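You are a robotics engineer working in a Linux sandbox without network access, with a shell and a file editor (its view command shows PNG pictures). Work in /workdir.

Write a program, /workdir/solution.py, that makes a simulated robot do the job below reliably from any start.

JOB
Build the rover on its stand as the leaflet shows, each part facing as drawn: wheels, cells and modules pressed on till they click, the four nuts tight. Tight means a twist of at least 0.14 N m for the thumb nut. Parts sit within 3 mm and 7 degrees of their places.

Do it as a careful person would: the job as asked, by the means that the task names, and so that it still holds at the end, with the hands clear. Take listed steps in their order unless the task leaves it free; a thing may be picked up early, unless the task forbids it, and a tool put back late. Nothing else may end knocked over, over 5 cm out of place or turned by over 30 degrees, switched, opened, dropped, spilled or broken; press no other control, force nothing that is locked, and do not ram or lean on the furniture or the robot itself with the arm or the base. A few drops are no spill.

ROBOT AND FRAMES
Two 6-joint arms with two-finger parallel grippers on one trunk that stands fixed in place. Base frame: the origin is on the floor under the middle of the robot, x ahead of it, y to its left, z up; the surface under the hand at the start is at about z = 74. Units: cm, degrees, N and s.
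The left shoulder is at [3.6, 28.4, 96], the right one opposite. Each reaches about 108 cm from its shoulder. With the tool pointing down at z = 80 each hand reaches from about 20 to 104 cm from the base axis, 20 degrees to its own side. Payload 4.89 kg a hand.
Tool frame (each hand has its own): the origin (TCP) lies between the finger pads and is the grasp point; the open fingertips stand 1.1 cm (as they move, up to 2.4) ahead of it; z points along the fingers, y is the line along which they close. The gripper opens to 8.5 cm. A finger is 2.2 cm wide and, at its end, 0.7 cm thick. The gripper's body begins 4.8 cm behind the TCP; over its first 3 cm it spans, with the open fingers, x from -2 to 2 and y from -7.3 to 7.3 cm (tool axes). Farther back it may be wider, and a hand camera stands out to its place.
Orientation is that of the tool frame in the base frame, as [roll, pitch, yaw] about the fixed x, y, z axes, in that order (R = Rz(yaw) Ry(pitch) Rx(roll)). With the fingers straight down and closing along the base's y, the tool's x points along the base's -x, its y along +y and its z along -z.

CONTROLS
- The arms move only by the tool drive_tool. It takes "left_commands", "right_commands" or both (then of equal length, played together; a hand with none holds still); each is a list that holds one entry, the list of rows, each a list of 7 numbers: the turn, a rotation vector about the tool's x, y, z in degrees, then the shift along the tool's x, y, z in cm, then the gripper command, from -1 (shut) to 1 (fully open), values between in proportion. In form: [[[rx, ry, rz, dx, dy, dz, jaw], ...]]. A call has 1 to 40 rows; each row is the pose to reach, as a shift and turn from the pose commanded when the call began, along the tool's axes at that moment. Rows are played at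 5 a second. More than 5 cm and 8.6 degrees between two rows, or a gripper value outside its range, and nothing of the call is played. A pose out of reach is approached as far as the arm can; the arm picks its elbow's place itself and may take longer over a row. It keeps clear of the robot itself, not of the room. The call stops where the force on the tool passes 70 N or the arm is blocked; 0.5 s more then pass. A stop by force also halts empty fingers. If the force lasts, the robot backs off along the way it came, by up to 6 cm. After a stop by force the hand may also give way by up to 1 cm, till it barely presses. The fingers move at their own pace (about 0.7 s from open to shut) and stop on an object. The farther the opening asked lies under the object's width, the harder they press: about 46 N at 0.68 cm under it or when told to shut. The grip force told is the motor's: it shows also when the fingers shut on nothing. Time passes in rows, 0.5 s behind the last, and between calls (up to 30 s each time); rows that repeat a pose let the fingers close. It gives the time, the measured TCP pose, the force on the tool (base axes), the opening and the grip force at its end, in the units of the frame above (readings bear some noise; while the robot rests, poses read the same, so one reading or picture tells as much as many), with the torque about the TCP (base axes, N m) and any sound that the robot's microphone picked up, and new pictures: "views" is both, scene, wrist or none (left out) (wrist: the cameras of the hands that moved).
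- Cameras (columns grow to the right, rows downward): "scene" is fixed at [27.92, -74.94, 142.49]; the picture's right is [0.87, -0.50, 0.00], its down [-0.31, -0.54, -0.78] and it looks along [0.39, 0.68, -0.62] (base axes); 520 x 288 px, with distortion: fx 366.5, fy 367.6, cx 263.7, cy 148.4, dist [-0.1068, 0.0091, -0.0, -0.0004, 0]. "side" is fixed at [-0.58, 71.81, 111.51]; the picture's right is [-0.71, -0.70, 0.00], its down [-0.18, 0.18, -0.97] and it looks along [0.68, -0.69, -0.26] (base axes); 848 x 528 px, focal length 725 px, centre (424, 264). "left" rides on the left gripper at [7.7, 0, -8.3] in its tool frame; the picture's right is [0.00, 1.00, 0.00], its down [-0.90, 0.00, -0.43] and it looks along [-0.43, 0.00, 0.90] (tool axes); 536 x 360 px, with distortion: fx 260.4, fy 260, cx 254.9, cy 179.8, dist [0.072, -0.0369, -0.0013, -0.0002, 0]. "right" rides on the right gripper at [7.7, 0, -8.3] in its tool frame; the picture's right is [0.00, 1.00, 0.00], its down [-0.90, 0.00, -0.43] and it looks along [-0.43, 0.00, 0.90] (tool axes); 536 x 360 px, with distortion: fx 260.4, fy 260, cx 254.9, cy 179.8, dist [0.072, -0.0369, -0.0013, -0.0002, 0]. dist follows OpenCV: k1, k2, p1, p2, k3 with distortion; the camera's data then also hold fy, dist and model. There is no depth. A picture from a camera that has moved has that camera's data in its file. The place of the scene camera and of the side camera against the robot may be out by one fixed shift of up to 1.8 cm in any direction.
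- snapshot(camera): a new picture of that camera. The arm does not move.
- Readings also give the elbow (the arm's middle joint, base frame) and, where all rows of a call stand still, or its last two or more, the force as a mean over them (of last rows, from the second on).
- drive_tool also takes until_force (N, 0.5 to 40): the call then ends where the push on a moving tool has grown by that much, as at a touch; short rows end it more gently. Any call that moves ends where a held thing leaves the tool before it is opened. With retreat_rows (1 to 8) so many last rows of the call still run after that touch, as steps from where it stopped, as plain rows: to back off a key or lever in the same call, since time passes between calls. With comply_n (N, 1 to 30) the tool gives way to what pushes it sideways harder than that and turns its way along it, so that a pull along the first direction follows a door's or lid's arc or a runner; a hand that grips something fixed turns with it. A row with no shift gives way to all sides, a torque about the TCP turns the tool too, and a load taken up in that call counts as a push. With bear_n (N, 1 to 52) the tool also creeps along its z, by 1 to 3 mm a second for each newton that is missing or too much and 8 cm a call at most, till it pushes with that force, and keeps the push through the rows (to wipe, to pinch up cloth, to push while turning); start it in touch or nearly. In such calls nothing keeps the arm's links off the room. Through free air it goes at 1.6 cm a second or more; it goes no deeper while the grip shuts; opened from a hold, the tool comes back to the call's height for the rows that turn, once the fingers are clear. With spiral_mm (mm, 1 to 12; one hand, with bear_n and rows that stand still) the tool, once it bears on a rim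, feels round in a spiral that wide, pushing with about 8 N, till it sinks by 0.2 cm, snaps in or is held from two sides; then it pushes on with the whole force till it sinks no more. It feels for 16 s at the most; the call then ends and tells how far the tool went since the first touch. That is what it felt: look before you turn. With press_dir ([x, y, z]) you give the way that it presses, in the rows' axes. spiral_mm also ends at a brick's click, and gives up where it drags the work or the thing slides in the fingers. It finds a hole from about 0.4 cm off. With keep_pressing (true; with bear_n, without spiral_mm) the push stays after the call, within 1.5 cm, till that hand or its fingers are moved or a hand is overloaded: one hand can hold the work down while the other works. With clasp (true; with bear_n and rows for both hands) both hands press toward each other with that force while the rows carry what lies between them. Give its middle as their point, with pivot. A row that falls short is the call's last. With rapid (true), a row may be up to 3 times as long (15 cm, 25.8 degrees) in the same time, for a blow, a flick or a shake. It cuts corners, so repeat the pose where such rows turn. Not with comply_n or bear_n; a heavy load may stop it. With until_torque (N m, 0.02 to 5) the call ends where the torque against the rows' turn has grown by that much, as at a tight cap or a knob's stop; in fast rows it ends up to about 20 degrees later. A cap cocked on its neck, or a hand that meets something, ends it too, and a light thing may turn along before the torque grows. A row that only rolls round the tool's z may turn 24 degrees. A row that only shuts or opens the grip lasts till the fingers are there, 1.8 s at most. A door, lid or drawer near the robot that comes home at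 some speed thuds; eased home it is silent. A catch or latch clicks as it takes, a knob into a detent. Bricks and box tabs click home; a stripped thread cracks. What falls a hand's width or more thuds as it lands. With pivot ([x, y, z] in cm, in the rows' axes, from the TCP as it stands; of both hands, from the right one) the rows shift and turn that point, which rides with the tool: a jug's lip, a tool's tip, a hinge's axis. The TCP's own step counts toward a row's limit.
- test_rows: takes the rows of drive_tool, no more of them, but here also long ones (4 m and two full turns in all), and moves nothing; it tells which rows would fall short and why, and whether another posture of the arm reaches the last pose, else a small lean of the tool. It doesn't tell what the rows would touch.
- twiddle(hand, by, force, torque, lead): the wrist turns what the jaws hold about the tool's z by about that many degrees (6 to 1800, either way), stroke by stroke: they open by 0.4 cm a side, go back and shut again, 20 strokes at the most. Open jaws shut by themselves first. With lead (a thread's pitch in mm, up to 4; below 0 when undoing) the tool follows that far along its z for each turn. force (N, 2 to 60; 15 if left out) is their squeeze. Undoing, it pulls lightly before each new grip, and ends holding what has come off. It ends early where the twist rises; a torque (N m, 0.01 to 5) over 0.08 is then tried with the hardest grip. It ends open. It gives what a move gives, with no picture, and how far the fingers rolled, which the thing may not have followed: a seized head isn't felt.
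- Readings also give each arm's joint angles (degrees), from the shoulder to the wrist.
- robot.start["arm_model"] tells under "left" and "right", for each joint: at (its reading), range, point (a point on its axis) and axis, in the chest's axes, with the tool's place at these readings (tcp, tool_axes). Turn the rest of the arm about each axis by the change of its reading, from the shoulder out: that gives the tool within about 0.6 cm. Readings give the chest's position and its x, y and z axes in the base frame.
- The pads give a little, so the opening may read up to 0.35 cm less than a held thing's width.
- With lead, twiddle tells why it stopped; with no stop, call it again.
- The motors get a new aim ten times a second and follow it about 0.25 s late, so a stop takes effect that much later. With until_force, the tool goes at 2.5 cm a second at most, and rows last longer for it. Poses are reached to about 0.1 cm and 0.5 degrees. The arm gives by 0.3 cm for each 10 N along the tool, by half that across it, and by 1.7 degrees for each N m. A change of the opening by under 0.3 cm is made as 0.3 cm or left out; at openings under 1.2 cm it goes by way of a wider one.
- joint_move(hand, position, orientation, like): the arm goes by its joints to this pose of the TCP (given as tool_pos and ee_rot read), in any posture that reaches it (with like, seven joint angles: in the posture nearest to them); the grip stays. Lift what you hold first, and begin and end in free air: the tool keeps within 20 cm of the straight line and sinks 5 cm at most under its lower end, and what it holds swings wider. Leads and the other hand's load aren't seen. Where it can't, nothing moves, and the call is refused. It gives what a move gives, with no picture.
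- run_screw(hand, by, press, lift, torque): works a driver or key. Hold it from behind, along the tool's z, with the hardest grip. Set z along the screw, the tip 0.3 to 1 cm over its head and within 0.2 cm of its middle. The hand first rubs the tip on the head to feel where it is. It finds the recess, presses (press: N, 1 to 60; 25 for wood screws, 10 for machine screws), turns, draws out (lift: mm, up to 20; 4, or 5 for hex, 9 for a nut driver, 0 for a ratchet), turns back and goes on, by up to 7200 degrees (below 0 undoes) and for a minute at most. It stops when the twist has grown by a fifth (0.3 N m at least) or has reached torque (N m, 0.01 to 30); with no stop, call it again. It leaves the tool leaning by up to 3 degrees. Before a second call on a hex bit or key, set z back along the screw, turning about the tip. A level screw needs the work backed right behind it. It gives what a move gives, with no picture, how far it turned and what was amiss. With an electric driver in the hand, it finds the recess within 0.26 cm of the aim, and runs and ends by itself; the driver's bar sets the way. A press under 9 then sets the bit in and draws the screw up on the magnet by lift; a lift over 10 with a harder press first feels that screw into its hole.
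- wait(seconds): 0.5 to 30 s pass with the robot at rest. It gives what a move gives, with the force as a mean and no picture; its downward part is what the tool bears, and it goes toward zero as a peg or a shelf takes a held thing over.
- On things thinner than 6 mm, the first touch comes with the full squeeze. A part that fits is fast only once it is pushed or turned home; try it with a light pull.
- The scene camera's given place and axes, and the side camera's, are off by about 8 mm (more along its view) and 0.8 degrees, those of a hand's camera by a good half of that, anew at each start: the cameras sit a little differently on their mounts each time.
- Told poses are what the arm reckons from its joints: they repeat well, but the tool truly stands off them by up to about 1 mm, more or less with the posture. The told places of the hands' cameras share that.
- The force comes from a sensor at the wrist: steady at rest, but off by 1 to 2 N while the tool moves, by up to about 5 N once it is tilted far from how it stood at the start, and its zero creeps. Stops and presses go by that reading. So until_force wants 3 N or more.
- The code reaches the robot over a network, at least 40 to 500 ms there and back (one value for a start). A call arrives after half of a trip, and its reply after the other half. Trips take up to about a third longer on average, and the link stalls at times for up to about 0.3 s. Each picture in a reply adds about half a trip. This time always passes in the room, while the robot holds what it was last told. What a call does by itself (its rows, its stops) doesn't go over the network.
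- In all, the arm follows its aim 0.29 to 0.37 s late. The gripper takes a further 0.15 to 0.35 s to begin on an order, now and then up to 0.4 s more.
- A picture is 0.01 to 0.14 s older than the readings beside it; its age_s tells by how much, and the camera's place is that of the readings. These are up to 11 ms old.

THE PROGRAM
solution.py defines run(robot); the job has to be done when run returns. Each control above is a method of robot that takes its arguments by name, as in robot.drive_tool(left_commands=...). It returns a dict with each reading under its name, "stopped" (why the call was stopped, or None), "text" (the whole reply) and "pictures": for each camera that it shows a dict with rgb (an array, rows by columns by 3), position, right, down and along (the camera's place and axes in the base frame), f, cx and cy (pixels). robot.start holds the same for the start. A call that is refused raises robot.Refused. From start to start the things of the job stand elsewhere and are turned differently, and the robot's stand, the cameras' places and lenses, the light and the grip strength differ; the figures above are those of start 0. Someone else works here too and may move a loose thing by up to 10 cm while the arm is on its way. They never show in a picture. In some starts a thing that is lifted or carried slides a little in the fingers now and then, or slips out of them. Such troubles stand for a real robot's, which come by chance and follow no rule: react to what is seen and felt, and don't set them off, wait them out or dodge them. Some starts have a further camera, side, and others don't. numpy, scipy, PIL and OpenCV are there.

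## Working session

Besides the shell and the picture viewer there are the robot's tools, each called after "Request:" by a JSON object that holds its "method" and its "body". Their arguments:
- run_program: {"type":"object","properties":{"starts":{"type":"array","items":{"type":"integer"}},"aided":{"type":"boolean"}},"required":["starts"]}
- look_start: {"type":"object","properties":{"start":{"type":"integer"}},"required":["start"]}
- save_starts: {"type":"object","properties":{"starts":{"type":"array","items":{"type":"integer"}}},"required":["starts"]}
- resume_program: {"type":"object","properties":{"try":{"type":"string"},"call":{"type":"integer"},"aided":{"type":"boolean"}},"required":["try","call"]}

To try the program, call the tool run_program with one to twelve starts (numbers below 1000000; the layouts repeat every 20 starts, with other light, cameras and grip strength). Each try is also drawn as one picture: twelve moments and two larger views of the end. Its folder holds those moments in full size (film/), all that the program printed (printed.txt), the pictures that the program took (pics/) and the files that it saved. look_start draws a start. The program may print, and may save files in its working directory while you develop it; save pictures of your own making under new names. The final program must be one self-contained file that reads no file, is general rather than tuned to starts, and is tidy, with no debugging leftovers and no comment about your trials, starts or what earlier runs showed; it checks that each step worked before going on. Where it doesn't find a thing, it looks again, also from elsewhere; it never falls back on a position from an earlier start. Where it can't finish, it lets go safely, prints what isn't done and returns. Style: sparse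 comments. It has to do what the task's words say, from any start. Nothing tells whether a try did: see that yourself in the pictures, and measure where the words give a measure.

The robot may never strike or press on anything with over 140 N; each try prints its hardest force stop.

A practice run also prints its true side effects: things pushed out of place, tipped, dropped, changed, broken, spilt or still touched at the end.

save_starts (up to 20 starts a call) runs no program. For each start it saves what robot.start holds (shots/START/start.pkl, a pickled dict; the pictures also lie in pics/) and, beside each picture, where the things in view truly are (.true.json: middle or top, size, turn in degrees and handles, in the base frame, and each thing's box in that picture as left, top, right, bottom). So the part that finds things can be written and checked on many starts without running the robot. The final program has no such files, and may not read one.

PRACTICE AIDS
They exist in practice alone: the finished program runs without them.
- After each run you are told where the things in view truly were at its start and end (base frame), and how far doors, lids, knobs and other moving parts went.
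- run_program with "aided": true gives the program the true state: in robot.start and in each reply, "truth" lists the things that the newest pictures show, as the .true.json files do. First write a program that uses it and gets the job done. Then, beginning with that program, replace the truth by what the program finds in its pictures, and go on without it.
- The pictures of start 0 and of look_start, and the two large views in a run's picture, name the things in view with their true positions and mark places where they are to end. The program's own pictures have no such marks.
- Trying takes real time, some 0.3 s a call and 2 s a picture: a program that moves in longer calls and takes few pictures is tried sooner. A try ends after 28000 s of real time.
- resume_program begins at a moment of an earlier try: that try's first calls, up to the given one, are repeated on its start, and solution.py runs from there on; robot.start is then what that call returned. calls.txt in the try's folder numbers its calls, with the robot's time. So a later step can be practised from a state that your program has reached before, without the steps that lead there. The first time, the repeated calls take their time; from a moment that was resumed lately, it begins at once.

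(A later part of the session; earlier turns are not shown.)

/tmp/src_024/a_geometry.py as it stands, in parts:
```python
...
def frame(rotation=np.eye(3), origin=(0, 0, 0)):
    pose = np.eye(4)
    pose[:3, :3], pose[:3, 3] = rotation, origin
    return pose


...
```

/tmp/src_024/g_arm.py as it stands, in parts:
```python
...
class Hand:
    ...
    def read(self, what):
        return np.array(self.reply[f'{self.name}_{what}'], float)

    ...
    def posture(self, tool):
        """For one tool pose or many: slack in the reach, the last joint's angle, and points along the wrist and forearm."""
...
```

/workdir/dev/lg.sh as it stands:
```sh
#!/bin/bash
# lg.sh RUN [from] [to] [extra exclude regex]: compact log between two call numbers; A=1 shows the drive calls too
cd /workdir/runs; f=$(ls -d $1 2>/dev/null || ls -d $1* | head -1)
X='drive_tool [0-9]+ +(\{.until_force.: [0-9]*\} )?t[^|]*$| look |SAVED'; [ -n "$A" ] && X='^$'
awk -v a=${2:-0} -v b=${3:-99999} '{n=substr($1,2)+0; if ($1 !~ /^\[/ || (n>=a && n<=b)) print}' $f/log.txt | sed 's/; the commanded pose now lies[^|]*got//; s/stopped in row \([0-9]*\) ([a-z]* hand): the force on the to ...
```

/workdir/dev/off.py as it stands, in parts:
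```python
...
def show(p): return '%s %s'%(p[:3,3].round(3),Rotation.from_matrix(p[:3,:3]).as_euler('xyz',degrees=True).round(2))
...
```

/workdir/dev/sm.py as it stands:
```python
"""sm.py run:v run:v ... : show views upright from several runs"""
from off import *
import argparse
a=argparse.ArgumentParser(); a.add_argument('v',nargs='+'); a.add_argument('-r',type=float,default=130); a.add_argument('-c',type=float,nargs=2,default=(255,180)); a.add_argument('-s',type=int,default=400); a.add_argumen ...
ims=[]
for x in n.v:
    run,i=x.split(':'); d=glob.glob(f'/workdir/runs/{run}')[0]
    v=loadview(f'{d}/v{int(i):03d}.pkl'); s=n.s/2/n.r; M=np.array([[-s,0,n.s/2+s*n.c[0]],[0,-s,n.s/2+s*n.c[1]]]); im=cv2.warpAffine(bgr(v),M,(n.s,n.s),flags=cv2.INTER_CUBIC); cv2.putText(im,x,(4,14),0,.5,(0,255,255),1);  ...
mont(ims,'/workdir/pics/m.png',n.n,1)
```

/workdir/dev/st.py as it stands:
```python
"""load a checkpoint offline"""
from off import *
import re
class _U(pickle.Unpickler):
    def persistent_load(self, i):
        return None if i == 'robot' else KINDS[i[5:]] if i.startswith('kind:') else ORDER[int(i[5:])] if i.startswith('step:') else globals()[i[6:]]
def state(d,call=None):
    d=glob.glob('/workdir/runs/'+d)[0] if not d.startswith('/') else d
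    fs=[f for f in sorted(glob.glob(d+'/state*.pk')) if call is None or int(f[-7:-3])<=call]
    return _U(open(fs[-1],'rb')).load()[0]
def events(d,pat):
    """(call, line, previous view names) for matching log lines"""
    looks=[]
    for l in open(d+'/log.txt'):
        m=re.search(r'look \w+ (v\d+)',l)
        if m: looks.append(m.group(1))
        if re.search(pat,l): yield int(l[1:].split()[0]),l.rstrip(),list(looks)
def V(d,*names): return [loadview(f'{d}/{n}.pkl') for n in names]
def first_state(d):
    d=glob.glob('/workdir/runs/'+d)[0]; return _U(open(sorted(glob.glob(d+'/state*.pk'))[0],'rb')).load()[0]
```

```bash
cd /workdir && for r in 53 52 58 45; do echo "== $r"; grep -B6 'not in its place' runs/024_start$r/log.txt | grep -E 'FORCED|CHECK|SETBACK|held thing' | cut -c1-160; done; grep -n 'FORCED' runs/024_start5[238]/log.txt runs/024_start45/log.txt | grep -E 'spacer|motor' | cut -c1-140
```

```text
== 53
[83 246s] CHECK motor d[ 0.088 -0.063 -0.293] r[-6.36  0.21 -0.56] [0.31 6.39] 0.12 False
[83 247s] SETBACK it is not in its place
== 52
[80 257s] CHECK motor d[ 0.156 -0.028 -0.356] r[ 1.12 -0.48 -1.14] [0.39 1.67] 0.1 False
[80 259s] SETBACK it is not in its place
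[284 817s] CHECK spacer d[ 0.282  0.236 -0.203] r[ 0.12  0.47 -0.03] [0.42 0.48] 0.06 False
[284 818s] SETBACK it is not in its place
== 58
[306 761s] CHECK spacer d[0.157 0.106 0.074] r[-1.26  1.59  0.  ] [0.2  2.03] 0.04 False
[306 763s] SETBACK it is not in its place
== 45
[324 904s] CHECK spacer d[ 0.341  0.247 -0.207] r[ 4.73  0.5  -0.  ] [0.47 4.76] 0.09 False
[324 905s] SETBACK it is not in its place
runs/024_start52/log.txt:85:[75 249s] FORCED DROP motor row 3 of 6 [59.2 -1.6 84.4]
runs/024_start53/log.txt:102:[78 239s] FORCED DROP motor row 4 of 7 [69.2  3.5 84.5]
runs/024_start58/log.txt:438:[301 751s] FORCED DROP spacer row 5 of 8 [61.9  7.2 85.4]
runs/024_start45/log.txt:484:[319 895s] FORCED DROP spacer row 6 of 8 [63.4 12.6 86. ]
```

```bash
cd /workdir && grep -n 'FORCED DROP board' runs/024_start55/log.txt; n=$(grep 'FORCED DROP board' runs/024_start55/log.txt | sed 's/^\[\([0-9]*\).*/\1/'); W=200 dev/lg.sh 024_start55 $((n-12)) $((n+75)) 'twiddle|at grasp' | head -90
```

```text
843:[549 1891s] FORCED DROP board row 10 of 19 [62.8 12.9 86.8]
[541] inspected board d[-0.007 0.012 0.021] r[0.2 0.67 -0.01] [68.622 2.807 74.708] [-0.01 -0.02 -109.17] [2.5 0.52 0.41]
[541] plan board [68.622 2.807 74.708] [-0.01 -0.02 -109.17] right 0.15 [68.623 2.807 76.845] [-179.98 -0.01 160.83] -> [59.838 18.025 83.534] [179.88 -0.11 -90.62] seat
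[543] regrasp fit d[0.007 -0.01 0.006] r[-0.03 -0.02 0.]
[546] hold [-0.032 -0.004 2.097] [179.9 -0.08 -90.02] pre d[-0.032 0.043 -0.009] r[0.08 -0.09 0.21] free d[0.001 -0. -0.028] r[0.01 -0.04 -0.] 0.39
[549] FORCED DROP board row 10 of 19 [62.8 12.9 86.8]
[549] SETBACK forced drop
[560] LOOKED; missing []
[560] plan board [64.151 10.007 74.682] [0.33 -21.06 -70.64] left 1.15 [64.281 9.608 76.673] [179.66 -23.93 109.61] -> [67.132 34.168 76.754] [179.66 -23.93 -160.39] layover
[564] inspected board d[0.014 0.018 0.011] r[0.67 -0.02 0.17] [64.166 10.025 74.693] [0.59 -20.44 -70.56] [1.86 0.46 0.39]
[564] plan board [64.166 10.025 74.693] [0.59 -20.44 -70.56] left 1.03 [64.169 9.951 76.918] [179.44 -9.56 109.74] -> [66.799 34.042 76.995] [179.44 -9.56 -160.26] layover
[566] regrasp fit d[-0.01 -0.005 0.014] r[-0.16 0.04 -0.12]
[569] hold [-0.282 0.004 2.202] [179.97 30.11 179.97] pre d[-0.014 0.029 -0.006] r[-0.11 -0.14 -0.02] free d[-0.029 -0.001 -0.002] r[-0.03 -0.71 0.02] 0.49
[572] review d[0.064 0.002 0.001] r[0.1 0.46 -0.07] aside 0.046 0.38 0.49
[572] left 0.97 F 0.0 d[-0.031 0.025 0.971] r[0.04 -0.06 0.08] False
[577] plan board [66.692 34.087 74.774] [0.71 -20.41 19.45] left 0.32 [66.385 33.954 76.653] [179.33 5.41 -160.36] -> [60.18 18.021 83.273] [-179.89 -15.12 179.35] seat
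[581] inspected board d[-0.024 -0.053 -0.057] r[-0.66 -0.72 0.05] [66.669 34.034 74.718] [-0.21 -20.87 19.83] [2.16 0.47 0.42]
[581] plan board [66.669 34.034 74.718] [-0.21 -20.87 19.83] left 0.31 [66.338 33.922 76.594] [-179.8 5.87 -160.22] -> [60.18 18.021 83.273] [-179.89 -15.12 179.35] seat
[583] regrasp fit d[-0.003 0.014 -0.022] r[0.21 -0.05 -0.1]
[586] hold [-0.169 -0.009 1.943] [179.9 14.82 179.87] pre d[-0.018 -0.011 -0.006] r[0.09 0.37 0.05] free d[0.01 -0. -0.025] r[0. 0.05 -0.02] 0.42
[589] review d[0.018 -0.001 -0.045] r[-0.09 -0.03 0.08] aside 0.014 0.49 0.42
[589] realign d[-0.114 -0.006 -0.001] r[-0. 0. 0.06] 0.1
[589] left 1.70 F 0.0 d[0.123 -0.026 1.704] r[-0.05 -0.04 0.01] False
[590] l drive_tool 4 {'until_force': 7} t1660 [60.13 18. 84.66] F [-0.4 -0.4 2.4] T [0.09 0.03 0.] w 5.39 g 47.8 | FORCESTOP4
[590] left 1.34 F 2.0 d[0.073 -0.026 1.344] r[-0.05 0.06 0.01] False
[591] left 1.20 F 8.9 d[0.213 0.004 1.204] r[0.04 -0.14 -0.02] False
[592] left 1.13 F 13.1 d[0.283 0.034 1.134] r[-0.15 -0.14 0.03] False
[592] MISS [0. 0. 0.]
[594] review d[-0.003 0.011 -0.041] r[-0.01 -0.01 0.1] aside 0.030 0.47 0.42
[594] realign d[-0.081 -0.037 -0.001] r[-0. 0. 0.06] 0.11
[594] left 1.62 F 0.0 d[0.014 0.027 1.625] r[-0.05 -0.04 -0.05] False
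[596] left 1.12 F 18.9 d[0.214 -0.023 1.125] r[0.14 -0.24 -0.1] False
[596] MISS [0.14 -0.002 0.]
[598] review d[0.015 0.002 -0.038] r[-0.06 -0.03 0.11] aside 0.012 0.47 0.42
[598] realign d[-0.087 -0.016 -0.] r[-0. -0. -0.14] 0.01
[598] left 1.60 F 0.0 d[0.371 0.011 1.595] r[-0.05 -0.04 0.09] False
[599] l drive_tool 4 {'until_force': 7} t1678 [59.89 17.97 84.65] F [-0.3 -0.3 1.5] T [0.05 0.02 -0.01] w 5.39 g 47.7 | FORCESTOP4
[599] left 1.34 F 1.4 d[0.141 0.001 1.335] r[-0.05 0.06 0.09] False
[600] left 1.24 F 8.0 d[0.251 0.011 1.235] r[0.05 -0.04 0.06] False
[601] left 1.15 F 13.2 d[0.361 0.071 1.145] r[0.04 -0.14 0.06] False
[601] MISS [-0.14 0.002 0.]
[603] review d[0.015 0.007 -0.014] r[-0.02 -0.02 0.09] aside 0.008 0.47 0.42
[603] realign d[-0.178 0.07 -0.002] r[-0. 0. 0.14] 0.11
[603] left 1.72 F 0.0 d[0.086 -0.228 1.718] r[-0.05 -0.04 -0.05] False
[604] l drive_tool 4 {'until_force': 7} t1688 [59.66 18.12 84.66] F [-0.7 -0.3 1.3] T [0.11 -0.06 -0.01] w 5.39 g 47.9 | FORCESTOP4
[604] left 1.35 F 1.1 d[-0.054 -0.068 1.348] r[-0.05 0.06 -0.05] False
[605] left 1.24 F 7.9 d[0.046 -0.078 1.238] r[0.05 -0.04 -0.08] False
[606] left 1.16 F 13.1 d[0.136 -0.028 1.158] r[-0.05 -0.24 -0.05] False
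[606] MISS [0.002 0.14 0.]
[608] review d[0.012 0.008 -0.064] r[-0.05 0.02 0.07] aside 0.032 0.47 0.42
[608] realign d[-0.106 -0.04 -0.001] r[0. 0. -0.05] 0.11
[608] left 1.71 F 0.0 d[0.107 0.376 1.708] r[-0.05 -0.04 -0.] False
[609] l drive_tool 4 {'until_force': 7} t1697 [59.61 17.9 84.63] F [0. -0.5 1.7] T [0.08 0.02 0.] w 5.39 g 48.1 | FORCESTOP4
[609] left 1.32 F 1.6 d[0.007 0.036 1.318] r[-0.05 -0.04 -0.] False
[610] left 1.29 F 9.3 d[0.087 0.056 1.288] r[-0.05 -0.04 -0.] False
[611] left 1.16 F 13.4 d[0.167 0.056 1.158] r[-0.15 -0.24 0.02] False
[611] MISS [-0.002 -0.14 0.]
[613] review d[-0.006 0.007 -0.04] r[-0.04 -0.01 0.16] aside 0.031 0.47 0.42
[613] realign d[-0.097 -0.003 -0.001] r[0. 0. 0.05] 0.1
[613] left 1.73 F 0.0 d[-0.178 -0.231 1.729] r[-0.05 -0.04 -0.05] False
[615] left 1.11 F 19.3 d[0.162 -0.031 1.109] r[-0.15 -0.14 -0.03] False
[615] MISS [0.28 -0.004 0.]
[617] review d[-0.001 0.007 -0.041] r[-0.02 0.01 0.14] aside 0.027 0.47 0.42
[617] realign d[0.033 -0.03 -0.001] r[-0. -0. -0.05] 0.1
[617] left 1.63 F 0.0 d[0.468 0.015 1.63] r[-0.05 -0.04 -0.] False
[618] l drive_tool 4 {'until_force': 7} t1716 [59.35 18.01 84.63] F [-0.2 -0.5 1.2] T [0.12 0.01 -0.01] w 5.39 g 48.1 | FORCESTOP4
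[618] left 1.32 F 1.0 d[0.088 0.035 1.32] r[-0.05 0.06 -0.] False
[619] left 1.25 F 9.8 d[0.158 0.075 1.25] r[-0.05 -0.04 -0.] False
[620] left 1.17 F 13.0 d[0.298 0.085 1.17] r[-0.15 -0.24 0.02] False
[620] MISS [-0.28 0.004 0.]
[622] review d[-0.013 0.002 -0.039] r[-0.14 -0.03 0.09] aside 0.035 0.46 0.42
[622] realign d[-0.023 -0.01 -0.] r[-0. 0. -0.04] 0.01
[622] left 1.75 F 0.0 d[-0.481 -0.096 1.75] r[-0.05 -0.04 0.03] False
[624] left 1.09 F 17.1 d[0.159 -0.006 1.09] r[-0.05 -0.04 0.03] False
[624] MISS [0.142 0.138 0.]
```

```bash
cd /workdir && grep -E 'look|CHECK|realign' runs/024_start55/log.txt | awk '{n=substr($1,2)+0; if (n>=505 && n<=595) print}' | cut -c1-120; sed -n 1,200p runs/024_start55/printed.txt | head -30
```

```text
[507 1645s] look right v161 [-46.83 -22.06 -85.4 ] age 0.074
[507 1646s] realign d[0.049 0.111 0.001] r[-0.    0.01  0.21] 0.34
[515 1750s] look right v162 [-53.77  30.99 -82.85] age 0.076
[517 1752s] look right v163 [-53.58  31.2  -82.54] age 0.094
[520 1760s] look left v164 [-53.61  30.98 -82.54] age 0.073
[522 1763s] look left v165 [-53.67  31.36 -82.56] age 0.085
[524 1766s] look left v166 [-53.5   31.06 -81.39] age 0.077
[527 1769s] look left v167 [-53.52  31.03 -76.92] age 0.087
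[530 1776s] look left v168 [-63.47 -22.85 -85.41] age 0.078
[530 1776s] realign d[-0.011  0.045 -0.001] r[-0.   -0.   -0.53] 0.34
[539 1872s] look right v169 [-68.8   -3.03 -83.19] age 0.077
[541 1875s] look right v170 [-68.86  -2.72 -83.24] age 0.079
[543 1878s] look right v171 [-68.62  -2.81 -81.33] age 0.068
[546 1883s] look right v172 [-68.64  -2.85 -76.82] age 0.074
[553 1899s] look left v173 [-57.51 -13.92 -90.82] age 0.081
[555 1902s] look left v174 [-60.95  -9.44 -90.89] age 0.082
[557 1906s] look left v175 [-61.01 -18.47 -90.84] age 0.095
[560 1911s] look left v176 [-65.79 -10.91 -90.83] age 0.078
[562 1920s] look left v177 [-63.3  -10.15 -85.46] age 0.091
[564 1923s] look left v178 [-64.68  -8.85 -83.06] age 0.075
[566 1929s] look left v179 [-64.13  -9.96 -81.42] age 0.079
[569 1935s] look left v180 [-64.19  -9.93 -76.93] age 0.074
[572 1964s] look left v181 [-66.79 -34.07 -77.96] age 0.077
[579 1978s] look left v182 [-66.44 -34.29 -83.35] age 0.074
[581 1981s] look left v183 [-66.68 -34.15 -83.27] age 0.072
[583 1986s] look left v184 [-66.36 -33.92 -81.14] age 0.088
[586 1991s] look left v185 [-66.34 -33.93 -76.62] age 0.095
[589 1998s] look left v186 [-60.18 -18.   -85.02] age 0.075
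[589 1999s] realign d[-0.114 -0.006 -0.001] r[-0.    0.    0.06] 0.1
[594 2026s] look left v187 [-60.13 -18.02 -84.94] age 0.074
[594 2026s] realign d[-0.081 -0.037 -0.001] r[-0.    0.    0.06] 0.11
motor: forced drop
wheel: forced drop
board: forced drop
board: it does not go in
board: the rover gives way
board: it does not go in
board: it does not go in
board: it does not go in
board: the rover gives way
board: the fingers met something
board: it does not go in
board: the rover gives way
board: the left hand falls short
STAGE FAILED the board could not be put in
Stopped: the board could not be put in. Not in place: board, driver, sonar, radio
```

```bash
cd /workdir/dev && OMP_NUM_THREADS=1 python3 sm.py 024_start55:168 024_start55:173 024_start55:174 024_start55:175 024_start55:176 024_start55:177 024_start55:186 024_start55:187 -r 190 -s 400 -n 4; cd ..; A=1 W=200 dev/lg.sh 024_start55 546 561
```

```text
[546] look right v172 [-68.64 -2.85 -76.82] age 0.074
[546] hold [-0.032 -0.004 2.097] [179.9 -0.08 -90.02] pre d[-0.032 0.043 -0.009] r[0.08 -0.09 0.21] free d[0.001 -0. -0.028] r[0.01 -0.04 -0.] 0.39
[547] r drive_tool 5 t1545 [68.63 2.83 79.88] F [-0.1 -0.7 -0.3] T [0.09 0.01 -0.02] w 4.16 g 47.5 
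[548] r drive_tool 13 t1549 [62.19 13.93 86.86] F [0.1 -0.1 0.3] T [-0.01 0.03 -0.02] w 6.25 g 0.0 
[549] r drive_tool 4 t1551 [62.2 13.93 86.85] F [0. -0.6 0.4] T [0.07 0.01 -0.02] w 6.25 g 0.0 
[549] FORCED DROP board row 10 of 19 [62.8 12.9 86.8]
[549] SETBACK forced drop
[550] r drive_tool 7 t1553 [62.19 13.93 91.35] F [0. -0.4 -0.3] T [0.04 0.01 -0.03] w 6.25 g 0.1 
[550] SAVED 550 ==== 15 board
[551] r drive_tool 21 t1559 [41.77 -57.99 107.74] F [0.7 -0.1 -0.1] T [-0.01 0.11 -0.02] w 6.25 g 0.1 
[552] l drive_tool 15 t1564 [57.51 13.92 90.82] F [0.1 -1.3 -0.2] T [0.17 0.05 -0.02] w 8.51 g 0.0 
[553] look left v173 [-57.51 -13.92 -90.82] age 0.081
[554] l drive_tool 14 t1568 [60.95 9.44 90.89] F [-0.1 -1.1 -0.4] T [0.14 0.03 -0.03] w 8.51 g 0.0 
[555] look left v174 [-60.95 -9.44 -90.89] age 0.082
[556] l drive_tool 24 t1575 [61.01 18.47 90.84] F [0.5 -0.9 0.] T [0.11 0.1 -0.02] w 8.51 g 0.1 
[557] look left v175 [-61.01 -18.47 -90.84] age 0.095
[558] l drive_tool 21 t1581 [64.3 13.27 90.89] F [0.3 -0.8 -0.2] T [0.11 0.08 -0.02] w 8.51 g 0.0 
[559] l drive_tool 11 t1584 [65.79 10.91 90.83] F [-0.6 -0.7 -0.5] T [0.1 -0.04 -0.02] w 8.51 g 0.0 
[560] look left v176 [-65.79 -10.91 -90.83] age 0.078
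[560] LOOKED; missing []
[560] plan board [64.151 10.007 74.682] [0.33 -21.06 -70.64] left 1.15 [64.281 9.608 76.673] [179.66 -23.93 109.61] -> [67.132 34.168 76.754] [179.66 -23.93 -160.39] layover
[561] l drive_tool 21 t1594 [63.3 10.15 85.46] F [0. -1.1 -0.1] T [0.15 0.03 -0.01] w 8.51 g 0.0 
```

View /workdir/pics/m.png

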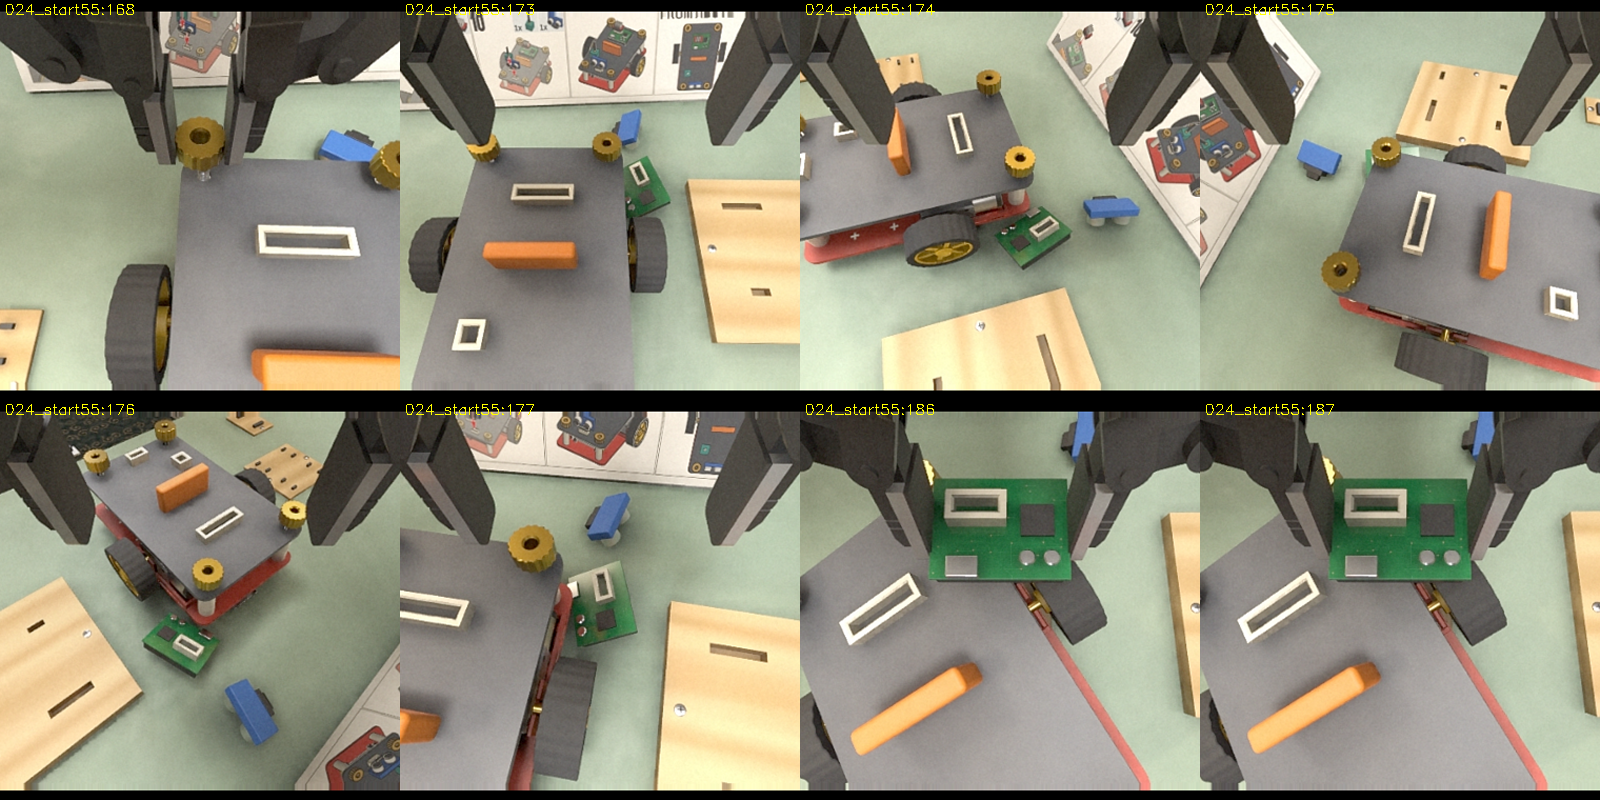

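```bash
cd /workdir && A=1 W=190 dev/lg.sh 024_start55 565 577; cd dev; OMP_NUM_THREADS=1 python3 sm.py 024_start55:178 024_start55:179 024_start55:180 024_start55:181 -r 190 -s 400 -n 4
```

```text
[565] l drive_tool 4 t1604 [64.13 9.96 81.42] F [0.1 -1.4 -0.4] T [0.2 0.05 -0.01] w 6.84 g 0.1 
[566] look left v179 [-64.13 -9.96 -81.42] age 0.079
[566] regrasp fit d[-0.01 -0.005 0.014] r[-0.16 0.04 -0.12]
[567] l drive_tool 11 {'until_force': 5} t1608 [64.18 9.93 76.91] F [0.2 -1.7 -0.4] T [0.26 0.07 0.] w 6.84 g 0.0 
[567] at grasp d[0.019 -0.023 -0.022] r[0.02 -0.13 -0.02]
[568] l drive_tool 4 t1611 [64.19 9.93 76.93] F [0.1 -1.5 -0.5] T [0.22 0.06 -0.01] w 5.39 g 47.4 
[569] look left v180 [-64.19 -9.93 -76.93] age 0.074
[569] hold [-0.282 0.004 2.202] [179.97 30.11 179.97] pre d[-0.014 0.029 -0.006] r[-0.11 -0.14 -0.02] free d[-0.029 -0.001 -0.002] r[-0.03 -0.71 0.02] 0.49
[570] l drive_tool 5 t1614 [64.16 9.94 79.95] F [0.2 -1.9 -3.2] T [0.19 0.03 -0.05] w 5.39 g 47.2 
[571] l drive_tool 19 t1619 [66.79 34.07 77.96] F [0.1 -0.4 0.4] T [0.06 0.04 0.] w 5.39 g 47.6 
[572] look left v181 [-66.79 -34.07 -77.96] age 0.077
[572] review d[0.064 0.002 0.001] r[0.1 0.46 -0.07] aside 0.046 0.38 0.49
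[572] left 0.97 F 0.0 d[-0.031 0.025 0.971] r[0.04 -0.06 0.08] False
[573] l drive_tool 4 {'until_force': 7} t1622 [66.79 34.07 77.27] F [-0.2 -0.1 0.4] T [0.02 -0.01 0.02] w 5.39 g 47.8 
[574] l drive_tool 5 {'until_force': 7} t1624 [66.8 34.09 76.96] F [-0.2 -0.1 2.4] T [0.04 0.02 0.] w 5.39 g 48.1 
[575] l drive_tool 3 t1626 [66.79 34.09 76.96] F [-0.4 -0.7 0.8] T [0.1 -0.01 0.] w 5.39 g 48.0 
[576] l drive_tool 4 t1628 [66.79 34.09 76.97] F [-0.3 -0.3 0.5] T [0.05 -0.01 0.01] w 5.87 g 0.2 
[577] l drive_tool 7 t1631 [66.83 34.01 81.47] F [-0.1 -0.4 -0.2] T [0.06 0.04 -0.03] w 5.87 g 0.0 
[577] plan board [66.692 34.087 74.774] [0.71 -20.41 19.45] left 0.32 [66.385 33.954 76.653] [179.33 5.41 -160.36] -> [60.18 18.021 83.273] [-179.89 -15.12 179.35] seat
```

View /workdir/pics/m.png

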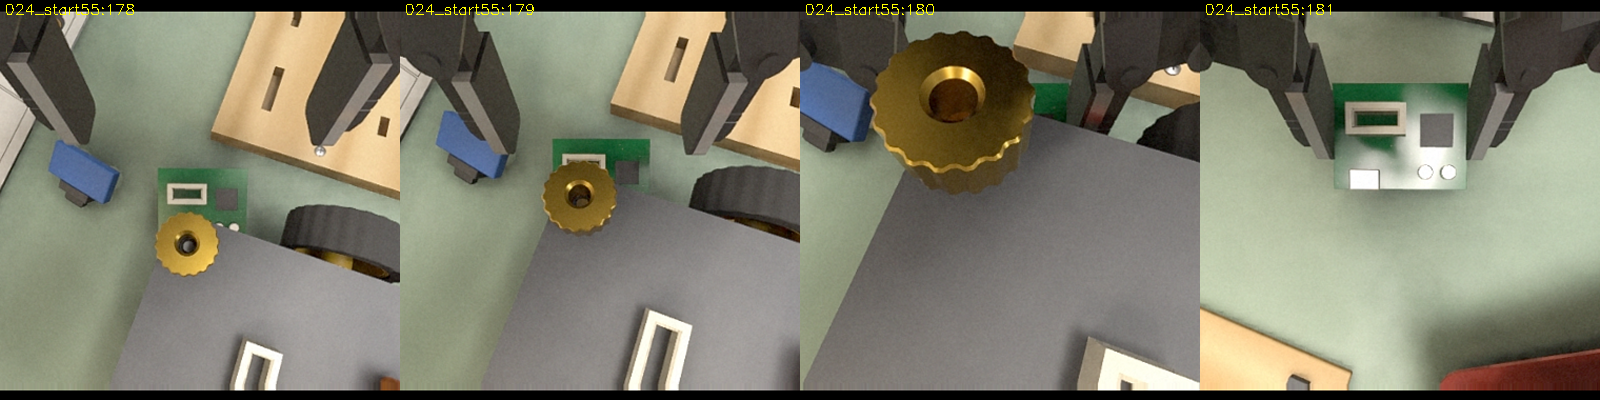

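```bash
cd /workdir && n=$(grep 'FORCED DROP sonar' runs/024_start53/log.txt | sed 's/^\[\([0-9]*\).*/\1/'); grep -E 'look |SETBACK|FORCED|plan|shove|inspected|LOOKED' runs/024_start53/log.txt | awk -v a=$((n-1)) '{n=substr($1,2)+0; if (n>=a) print}' | sed 's/  */ /g; s/ age.*//; s/ [0-9]*s\]/]/' | cut -c1-170 | head -60
```

```text
[633] FORCED DROP sonar row 9 of 24 [55.9 -6.8 84.3]
[633] SETBACK forced drop
[636] look right v198 [-52.39 6.94 -90.78]
[638] look right v199 [-55.88 11.51 -90.87]
[640] look right v200 [-55.92 2.47 -90.84]
[643] look right v201 [-60.69 9.94 -90.82]
[643] LOOKED; missing []
[643] shove sonar [59.028 0.629 75.843] [-71.66 43.76 91.67] left 1.21 [51.335 2.082 77.172] [180. -62. 60.] -> [54.193 0.432 77.172] [180. -62. 60.]
[646] look left v202 [-57.97 -0.61 -84.18]
[648] look left v203 [-57.08 0.6 -84.02]
[648] inspected sonar d[ 0.075 -0.074 0.138] r[-0.71 -0.74 -0.72] [59.102 0.555 75.981] [-72.67 44.48 90.25] [1.95 0.33 0.54]
[648] shove sonar [59.102 0.555 75.981] [-72.67 44.48 90.25] left 1.16 [51.404 2.029 77.306] [180. -62. 60.] -> [54.262 0.379 77.306] [180. -62. 60.]
[655] look right v204 [-56.03 0.92 -90.85]
[657] look right v205 [-59.57 5.47 -90.9 ]
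[659] look right v206 [-59.48 -3.56 -90.81]
[662] look right v207 [-64.32 3.96 -90.85]
[664] look right v208 [-62.49 -0.11 -96.32]
[666] look right v209 [-50.47 5.89 -96.3 ]
[668] look right v210 [-50.5 29.9 -96.29]
[670] look right v211 [-72.56 29.91 -96.3 ]
[672] look right v212 [-72.49 9.88 -96.3 ]
[675] look left v213 [-62.49 -16.12 -96.34]
[677] look left v214 [-50.49 -22.12 -96.37]
[679] look left v215 [-50.52 -46.15 -96.37]
[681] look left v216 [-72.55 -46.13 -96.4 ]
[683] look left v217 [-72.49 -26.06 -96.41]
[683] LOOKED; missing []
[683] shove sonar [58.999 0.614 75.968] [ 87. -46.52 -108.42] left 0.78 [62.17 -4.33 76.889] [180. -62. 60.] -> [54.982 -0.18 76.889] [180. -62. 60.]
[685] look left v218 [-58.99 -0.2 -83.64]
[687] look left v219 [-58.66 -1.47 -86.07]
[687] SETBACK the sonar is not where it was
[691] look left v220 [-53.16 -1.17 -90.83]
[693] look left v221 [-56.64 3.3 -90.85]
[695] look left v222 [-56.58 -5.69 -90.88]
[697] look left v223 [-61.42 -4.18 -90.85]
[699] look left v224 [-62.51 -16.08 -96.33]
[701] look left v225 [-50.46 -22.08 -96.36]
[703] look left v226 [-50.53 -46.07 -96.38]
[705] look left v227 [-72.52 -46.07 -96.34]
[707] look left v228 [-72.51 -26.09 -96.35]
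[710] look right v229 [-62.47 -0.11 -96.3 ]
[712] look right v230 [-50.48 5.88 -96.28]
[714] look right v231 [-50.49 29.92 -96.3 ]
[716] look right v232 [-72.55 29.89 -96.3 ]
[718] look right v233 [-72.52 9.9 -96.33]
[718] LOOKED; missing []
[718] shove sonar [59.035 0.635 75.905] [-73.32 43.32 89.97] left 1.58 [51.301 3.615 77.752] [180. -62. 45.] -> [53.635 1.282 77.752] [180. -62. 45.]
[721] look left v234 [-58.64 0.47 -84. ]
[723] look left v235 [-56.73 0.34 -84.05]
[723] inspected sonar d[ 0.069 -0.079 0.037] r[-0.93 0.59 0.08] [59.104 0.556 75.943] [-72.49 44.25 90.62] [1.83 0.38 0.54]
[723] shove sonar [59.104 0.556 75.943] [-72.49 44.25 90.62] left 1.53 [51.369 3.545 77.817] [180. -62. 45.] -> [53.702 1.212 77.817] [180. -62. 45.]
[730] look right v236 [-55.51 1.62 -90.85]
[732] look right v237 [-59.04 6.14 -90.82]
[734] look right v238 [-59.01 -2.94 -90.85]
[737] look right v239 [-63.87 4.65 -90.88]
[737] LOOKED; missing []
[737] shove sonar [58.923 0.696 75.839] [-74.86 44.78 91.12]
[737] shove sonar [58.923 0.696 75.839] [-74.86 44.78 91.12]
[737] SETBACK no grip is free
[740] look left v240 [-52.94 -0.8 -90.87]
```

```bash
cd /workdir/dev; OMP_NUM_THREADS=1 python3 sm.py 024_start53:198 024_start53:202 024_start53:203 024_start53:218 024_start53:219 024_start53:234 024_start53:235 024_start53:237 -r 150 -s 400 -n 4; cd ..; A=1 W=190 dev/lg.sh 024_start53 648 654
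```

```text
[648] look left v203 [-57.08 0.6 -84.02] age 0.049
[648] inspected sonar d[0.075 -0.074 0.138] r[-0.71 -0.74 -0.72] [59.102 0.555 75.981] [-72.67 44.48 90.25] [1.95 0.33 0.54]
[648] hemmed in sonar [59.102 0.555 75.981] [-72.67 44.48 90.25] <<run_path>.Part object at 0x7fb4a66d95c0>
[648] shove sonar [59.102 0.555 75.981] [-72.67 44.48 90.25] left 1.16 [51.404 2.029 77.306] [180. -62. 60.] -> [54.262 0.379 77.306] [180. -62. 60.]
[649] l drive_tool 10 t1628 [51.4 2.06 81.36] F [-1.4 0.3 -1.1] T [0.22 -0.18 -0.1] w 0.36 g 0.0 
[650] l drive_tool 10 {'until_force': 5} t1630 [51.41 2.06 77.29] F [-1. 0.1 -1.4] T [0.26 -0.16 -0.05] w 0.36 g 0.1 
[651] l drive_tool 13 {'until_force': 8} t1634 [54.25 0.37 77.36] F [-1.8 0.4 -1.7] T [0.27 -0.24 -0.17] w 0.36 g 0.1 
[652] l drive_tool 8 t1636 [53.92 0.57 81.32] F [-0.9 0.7 -2.] T [0.29 -0.2 -0.11] w 0.36 g 0.0 
[653] l drive_tool 22 t1642 [41.92 57.96 107.99] F [0.3 0.3 0.] T [-0.04 0.01 0.02] w 0.36 g 0.2 
[654] r drive_tool 17 t1646 [56.03 -0.92 90.85] F [-0.8 -0.7 -0.3] T [0.09 -0.12 0.04] w 8.52 g 0.1 
```

View /workdir/pics/m.png

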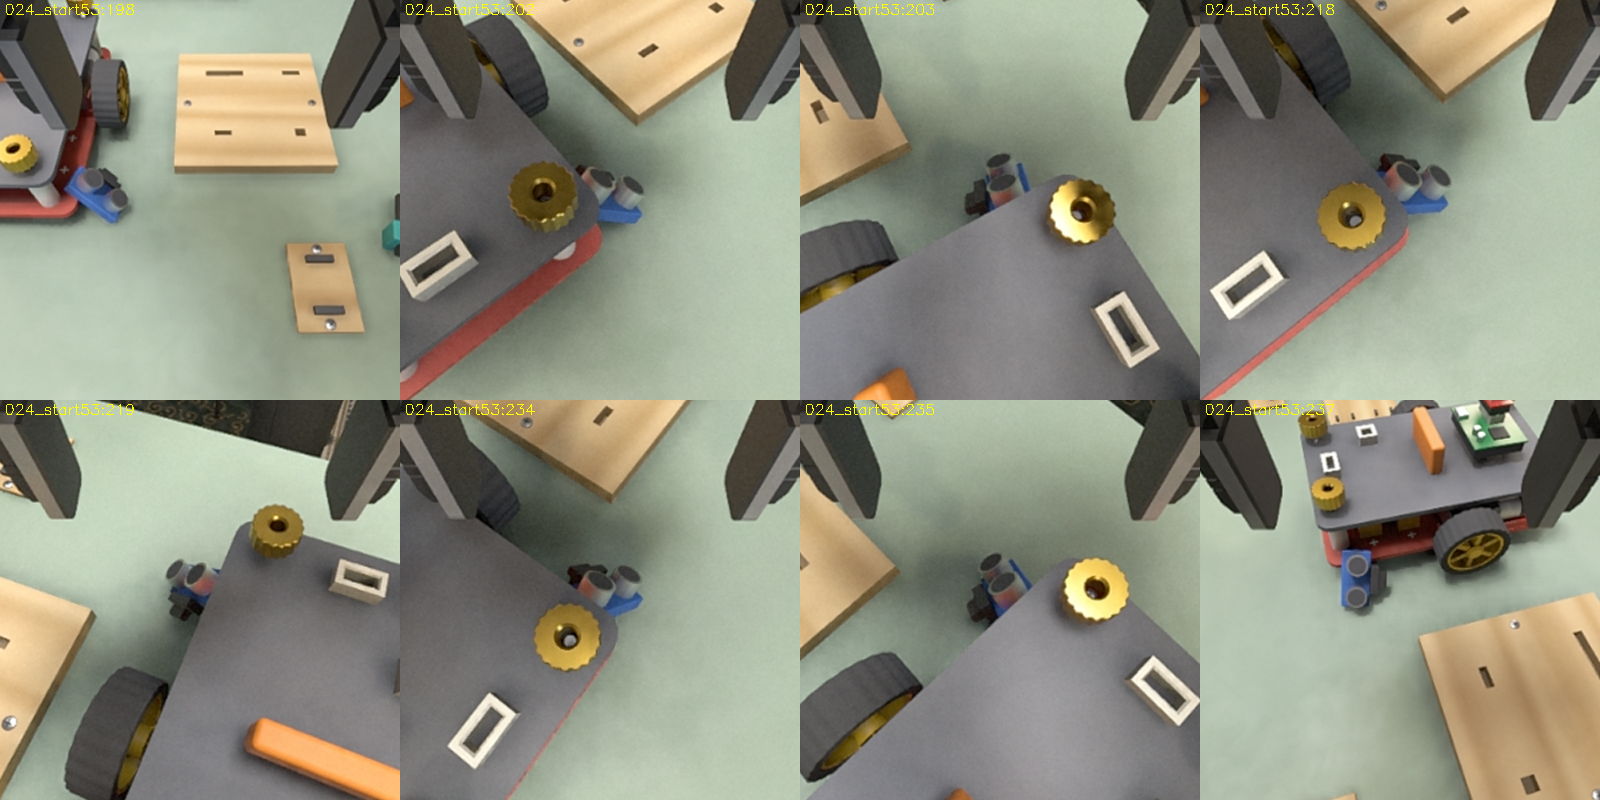

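```bash
cd /workdir && grep -n "robot's body" runs/024_start50/log.txt | head -3 | cut -c1-500; n=$(grep "robot's body" runs/024_start50/log.txt | head -1| sed 's/^\[\([0-9]*\).*/\1/'); A=1 W=420 dev/lg.sh 024_start50 $((n-6)) $((n+4)) 'twiddle'; grep -c "robot's body" runs/0*/log.txt | grep -v ':0'
```

```text
1137:[752 2766s]    r drive_tool 10  t2151 [ 42.75 -32.44  82.98] F [ 0.9 -1.2  0.6] T [0.2  0.18 0.06] w 5.84 g 0.0 | right hand out of reach, approached as far as the arm can: row 8 (row 8: the arm would meet the robot's body; short by 0.3 cm and 9.0 degrees)
1139:[753 2767s]    r drive_tool 7  t2152 [ 42.74 -32.45  83.59] F [ 0.7 -0.7  0.5] T [0.13 0.15 0.03] w 5.84 g 0.1 | right hand out of reach, approached as far as the arm can: row 2 (row 2: the arm would meet the robot's body; short by 0.9 cm and 0.0 degrees)
1142:[754 2770s]    r drive_tool 11  t2155 [ 42.74 -32.45  83.59] F [ 0.6 -0.7  0.6] T [0.13 0.14 0.03] w 5.84 g 0.1 | right hand out of reach, approached as far as the arm can: row 2 (row 2: the arm would meet the robot's body; short by 4.4 cm and 5.0 degrees)
[746] r drive_tool 14 t2132 [65.59 14.22 91.66] F [0.2 0.2 -0.4] T [0.01 0.01 0.01] w 8.53 g 0.1 
[747] look right v239 [-65.59 -14.22 -91.66] age 0.032
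[747] realign d[0.024 -0.042 -0.001] r[0.01 -0.03 -0.08] 0.36
[747] CHECK driver d[-0.008 0.044 0.057] r[-0.26 0.94 0.2] [0.07 0.99] 0.43 True
[747] SAVED 747 ==== 17 sonar
[747] plan sonar [45.04 -33.107 75.24] [109.52 -88.33 -125.65] right 3.58 [42.433 -32.404 76.981] [177.76 45.54 162.28] -> [61.166 -3.849 77.868] [179.95 -45.07 -179.94] layover
[748] r drive_tool 15 t2141 [43.87 -32.52 82.95] F [0.2 0.1 -0.3] T [0.01 -0.01 0.02] w 8.53 g 0.2 
[749] look right v240 [-43.87 32.52 -82.95] age 0.036
[750] r drive_tool 14 t2145 [44.06 -32.79 82.96] F [0. -0.1 0.] T [0.04 -0.04 0.01] w 8.53 g 0.1 
[751] look right v241 [-44.06 32.79 -82.96] age 0.051
[751] inspected sonar d[0.002 -0.034 -0.043] r[-1.36 0.94 -0.14] [45.042 -33.141 75.197] [175.83 -89.96 167.91] [2.87 0.69 0.35]
[751] plan sonar [45.042 -33.141 75.197] [175.83 -89.96 167.91] right 3.41 [42.465 -32.39 76.964] [180. 45.04 163.74] -> [61.166 -3.849 77.868] [179.95 -45.07 -179.94] layover
[752] r drive_tool 10 t2151 [42.75 -32.44 82.98] F [0.9 -1.2 0.6] T [0.2 0.18 0.06] w 5.84 g 0.0 | right hand out of reach, approached as far as the arm can: row 8 (row 8: the arm would meet the robot's body; short by 0.3 cm and 9.0 degrees)
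[752] SETBACK the right hand falls short
[753] r drive_tool 7 t2152 [42.74 -32.45 83.59] F [0.7 -0.7 0.5] T [0.13 0.15 0.03] w 5.84 g 0.1 | right hand out of reach, approached as far as the arm can: row 2 (row 2: the arm would meet the robot's body; short by 0.9 cm and 0.0 degrees)
[753] SAVED 753 ==== 17 sonar
[753] plan sonar [45.042 -33.141 75.197] [175.83 -89.96 167.91] left 0.1 [43.409 -32.665 76.974] [180. 0.04 163.74] -> [47.506 -30.54 76.978] [180. 0. 90.] layover
[754] r drive_tool 11 t2155 [42.74 -32.45 83.59] F [0.6 -0.7 0.6] T [0.13 0.14 0.03] w 5.84 g 0.1 | right hand out of reach, approached as far as the arm can: row 2 (row 2: the arm would meet the robot's body; short by 4.4 cm and 5.0 degrees)
[754] SETBACK the right hand falls short
[755] r drive_tool 7 t2156 [42.74 -32.45 83.59] F [0.7 -0.6 0.5] T [0.12 0.15 0.02] w 5.84 g 0.0 | right hand out of reach, approached as far as the arm can: row 1 (row 1: the arm would meet the robot's body; short by 0.7 cm and 0.0 degrees)
[755] SAVED 755 ==== 17 sonar
[755] plan sonar [45.042 -33.141 75.197] [175.83 -89.96 167.91] left 0.1 [43.409 -32.665 76.974] [180. 0.04 163.74] -> [47.506 -30.54 76.978] [180. 0. 90.] layover
[756] r drive_tool 11 t2159 [42.74 -32.45 83.59] F [0.9 -0.7 0.6] T [0.13 0.18 0.03] w 5.84 g 0.0 | right hand out of reach, approached as far as the arm can: row 2 (row 2: the arm would meet the robot's body; short by 4.4 cm and 5.0 degrees)
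[756] SETBACK the right hand falls short
runs/021_start1/log.txt:1
runs/024_start50/log.txt:46
```

```bash
cd /workdir && n=$(grep "no clear way" runs/024_start58/log.txt | head -1| sed 's/^\[\([0-9]*\).*/\1/'); A=1 W=220 dev/lg.sh 024_start58 $((n-14)) $((n+3)) 'twiddle' | head -40; grep -c "no clear way" runs/0*/log.txt | grep -v ':0'; grep -c "falls short" runs/0*/log.txt | grep -v ':0'
```

```text
[746] l drive_tool 6 t1705 [62.74 3.08 85.14] F [-3. 0.9 27.9] T [0.07 0.29 -0.01] w 4.4 g 41.6 
[746] left 0.26 F 28.4 d[0.096 -0.057 0.26] r[-0.16 -0.28 0.12] False
[747] l drive_tool 6 t1706 [62.81 3.09 84.74] F [-2.5 1.5 30.4] T [0.18 0.19 0.] w 4.4 g 41.1 | heard: snap
[747] left -0.14 F 30.9 d[0.166 -0.047 -0.14] r[-0.06 -0.58 0.12] True
[748] l drive_tool 6 t1708 [62.72 3.09 84.79] F [3.4 -1.3 0.7] T [-0.03 -0.06 0.] w 4.4 g 41.7 
[749] l drive_tool 4 t1710 [62.63 3.12 84.7] F [0.4 -0.7 0.2] T [0.07 0.03 0.] w 4.89 g 0.2 
[750] l drive_tool 7 t1712 [62.66 3.18 89.26] F [0.9 -0.8 0.7] T [0.1 0.07 -0.01] w 4.89 g 0.0 
[751] r drive_tool 19 t1717 [41.82 -57.83 108.13] F [1.7 -0.2 0.9] T [0.05 0.23 0.04] w 0.32 g 0.0 
[752] l drive_tool 14 t1721 [62.37 3.37 90.62] F [0. -0.4 0.4] T [0.03 -0.03 -0.03] w 8.53 g 0.1 
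[753] look left v236 [-62.37 -3.37 -90.62] age 0.03
[754] l drive_tool 14 t1724 [62.56 3.14 90.6] F [1.1 -0.2 0.] T [0.02 0.13 -0.01] w 8.53 g 0.2 
[755] look left v237 [-62.56 -3.14 -90.6] age 0.021
[755] realign d[0.022 0.04 0.002] r[-0.04 -0.02 0.37] 0.33
[755] CHECK sonar d[-0.074 0.01 0.131] r[0.41 2.71 -0.2] [0.15 2.75] 0.42 True
[755] SAVED 755 ==== 18 radio
[755] plan radio [98.041 -29.084 75.018] [85.44 -87.8 -133.23] right 1.47 [97.373 -28.46 77.004] [177.73 14.81 131.63] -> [84.72 -32.01 76.954] [180. 15. 180.] layover
[756] l drive_tool 17 t1732 [41.96 57.98 107.99] F [1. -0.2 0.4] T [0.01 0.11 0.] w 8.53 g 0.1 
[757] r drive_tool 18 t1737 [96.34 -28.8 82.89] F [1.1 -0.9 0.9] T [0.14 0.09 0.04] w 8.53 g 0.1 
[758] look right v238 [-96.34 28.8 -82.89] age 0.038
[759] r drive_tool 9 t1740 [93.11 -27.67 87.39] F [1.8 -0.7 1.1] T [0.13 0.22 0.06] w 8.53 g 0.1 
[760] look right v239 [-93.11 27.67 -87.39] age 0.036
[760] inspected radio d[0.034 0.045 -0.049] r[-1.61 1.47 1.11] [98.076 -29.039 74.969] [110.21 -89.98 -156.88] [2.71 0.52 0.66]
[760] plan radio [98.076 -29.039 74.969] [110.21 -89.98 -156.88] right 1.48 [97.446 -28.372 76.953] [179.98 15.01 133.32] -> [84.72 -32.01 76.954] [180. 15. 180.] layover
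[760] SETBACK there is no clear way
[760] SAVED 760 ==== 18 radio
[760] plan radio [98.076 -29.039 74.969] [110.21 -89.98 -156.88] right 2.18 [97.446 -28.372 76.953] [-179.98 -15.01 -46.68] -> [66.394 -33.366 76.954] [180. -15. 135.] layover
[761] r drive_tool 27 t1749 [96.12 -29.07 82.73] F [1.6 -0.7 1.6] T [0.07 0.21 0.04] w 8.53 g 0.2 
[762] look right v240 [-96.12 29.07 -82.73] age 0.049
[763] r drive_tool 23 t1754 [88.56 -29.13 82.74] F [0.9 -0.9 0.9] T [0.12 0.12 0.04] w 8.53 g 0.0 
runs/018_start2/log.txt:9
runs/018_start3/log.txt:11
runs/024_start45/log.txt:1
runs/024_start58/log.txt:11
runs/018_start0/log.txt:1
runs/020_start10/log.txt:2
runs/021_start1/log.txt:1
runs/022_start21/log.txt:1
runs/022_start24/log.txt:1
runs/022_start36/log.txt:1
runs/024_start50/log.txt:22
runs/024_start55/log.txt:1
```

```bash
cd /workdir && grep -h "out of reach" runs/02[0-2]*/log.txt runs/024_start55/log.txt | sed 's/  */ /g' | sed 's/F \[.*|//' | cut -c1-260; cd dev; cat > /tmp/t40.py <<'E'
from st import *
w=state('024_start50',752); h=w.hands[1]
print(h.base,h.wrist,h.offset,h.knuckle,h.links)
def P(p,r): return frame(Rotation.from_euler('xyz',r,degrees=True).as_matrix(),p)
def info(h,t):
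    s,r,l=h.posture(t); print(show(t),'slack %.1f roll %.0f'%(s,r)); print('   flat dist',np.linalg.norm((l-h.base)[:,:2],axis=1).round(1)); print('   z',l[:,2].round(1))
info(h,P([42.75,-32.44,82.98],[180,36,163.7])); info(h,P([42.47,-32.39,76.96],[180,45,163.7])); info(h,P([42.47,-32.39,81.46],[180,45,163.7]))
w=state('024_start53',648+2)
w=state('024_start50',753); h=w.hands[1]; print(show(h.pose), h.read('joint angles'), h.read('elbow')); info(h,h.pose)
E
OMP_NUM_THREADS=1 PYTHONPATH=. python3 /tmp/t40.py
```

```text
[555 2529s] l drive_tool 9 t1743 [ 42.35 -32.35 82.75]  left hand out of reach, approached as far as the arm can: row 7 (row 7: the arm would meet the other arm; short by 0.2 cm and 6.0 degrees)
[562 2542s] l drive_tool 10 t1764 [ 42.53 -32.41 82.8 ]  left hand out of reach, approached as far as the arm can: row 8 (row 8: the arm would meet the other arm; short by 0.2 cm and 6.0 degrees)
[100 159s] l drive_tool 10 t211 [52. -7.42 82.54]  left hand out of reach, approached as far as the arm can: row 9 (row 9: the arm would meet the robot's body; short by 1.4 cm and 2.0 degrees)
[501 2678s] r drive_tool 16 t1866 [44.68 15.78 82.08]  right hand out of reach, approached as far as the arm can: row 14 (row 14: the arm would meet the other arm; short by 1.5 cm and 0.0 degrees)
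[473 2208s] l drive_tool 14 t1476 [ 36.98 -34.72 82.95]  left hand out of reach, approached as far as the arm can: row 9 (row 9: the arm would meet the other arm; short by 0.1 cm and 10.0 degrees)
[1408 6149s] l drive_tool 11 t4156 [ 47.74 34.74 108.01]  left hand out of reach, approached as far as the arm can: row 7 (row 7: the arm would meet the other arm; short by 0.8 cm and 0.0 degrees)Traceback (most recent call last):
  File "/tmp/t40.py", line 1, in <module>
    from st import *
  File "/workdir/dev/st.py", line 2, in <module>
    from off import *
  File "/workdir/dev/off.py", line 4, in <module>
    for _f in sorted(glob.glob('/workdir/src/[a-z]_*.py')): exec(compile(open(_f).read(),_f,'exec'))
                                                            ~~~~^^^^^^^^^^^^^^^^^^^^^^^^^^^^^^^^^^^^
  File "/workdir/src/a_geometry.py", line 12, in <module>
    import cv2
ModuleNotFoundError: No module named 'cv2'
```

```bash
cd /workdir/dev; echo $PYTHONPATH; OMP_NUM_THREADS=1 PYTHONPATH=.:$PYTHONPATH python3 /tmp/t40.py
```

```text
[  6.02 -42.    95.99] 24.179999999999993 13.404461000000003 9.973464999999997 [np.float64(42.49826493505269), np.float64(39.19624646417503)]
[ 42.75 -32.44  82.98] [180.   36.  163.7] slack 2.8 roll 14
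   flat dist [26.8 22.7 18.9 20.1 16.4 15.  15.  14.8 14.6 14.4 14.2]
   z [102.5  99.1  95.7  96.8  96.8  96.8  96.8 106.6 116.4 126.2 136. ]
[ 42.47 -32.39  76.96] [180.   45.  163.7] slack 0.7 roll 14
   flat dist [24.7 21.2 18.  19.  15.  13.5 13.5 18.9 24.3 29.7 35.2]
   z [ 94.1  89.9  85.8  87.2  87.2  87.2  87.2  95.4 103.5 111.7 119.9]
[ 42.47 -32.39  81.46] [180.   45.  163.7] slack 0.7 roll 14
   flat dist [24.7 21.2 18.  19.  15.  13.5 13.5 17.  20.6 24.1 27.7]
   z [ 98.6  94.4  90.3  91.7  91.7  91.7  91.7 100.8 110.  119.1 128.2]
[ 42.74 -32.45  83.59] [180.   36.3 163.8] [  0.4  17.8   0.  159.4 212.3  99.8  13.5] [ 19.   -41.22 136.51]
[ 42.74 -32.45  83.59] [180.   36.3 163.8] slack 2.7 roll 13
   flat dist [26.7 22.6 18.9 20.  16.3 14.9 14.9 14.4 13.9 13.4 12.9]
   z [103.1  99.6  96.2  97.3  97.3  97.3  97.3 107.1 116.9 126.7 136.5]
```

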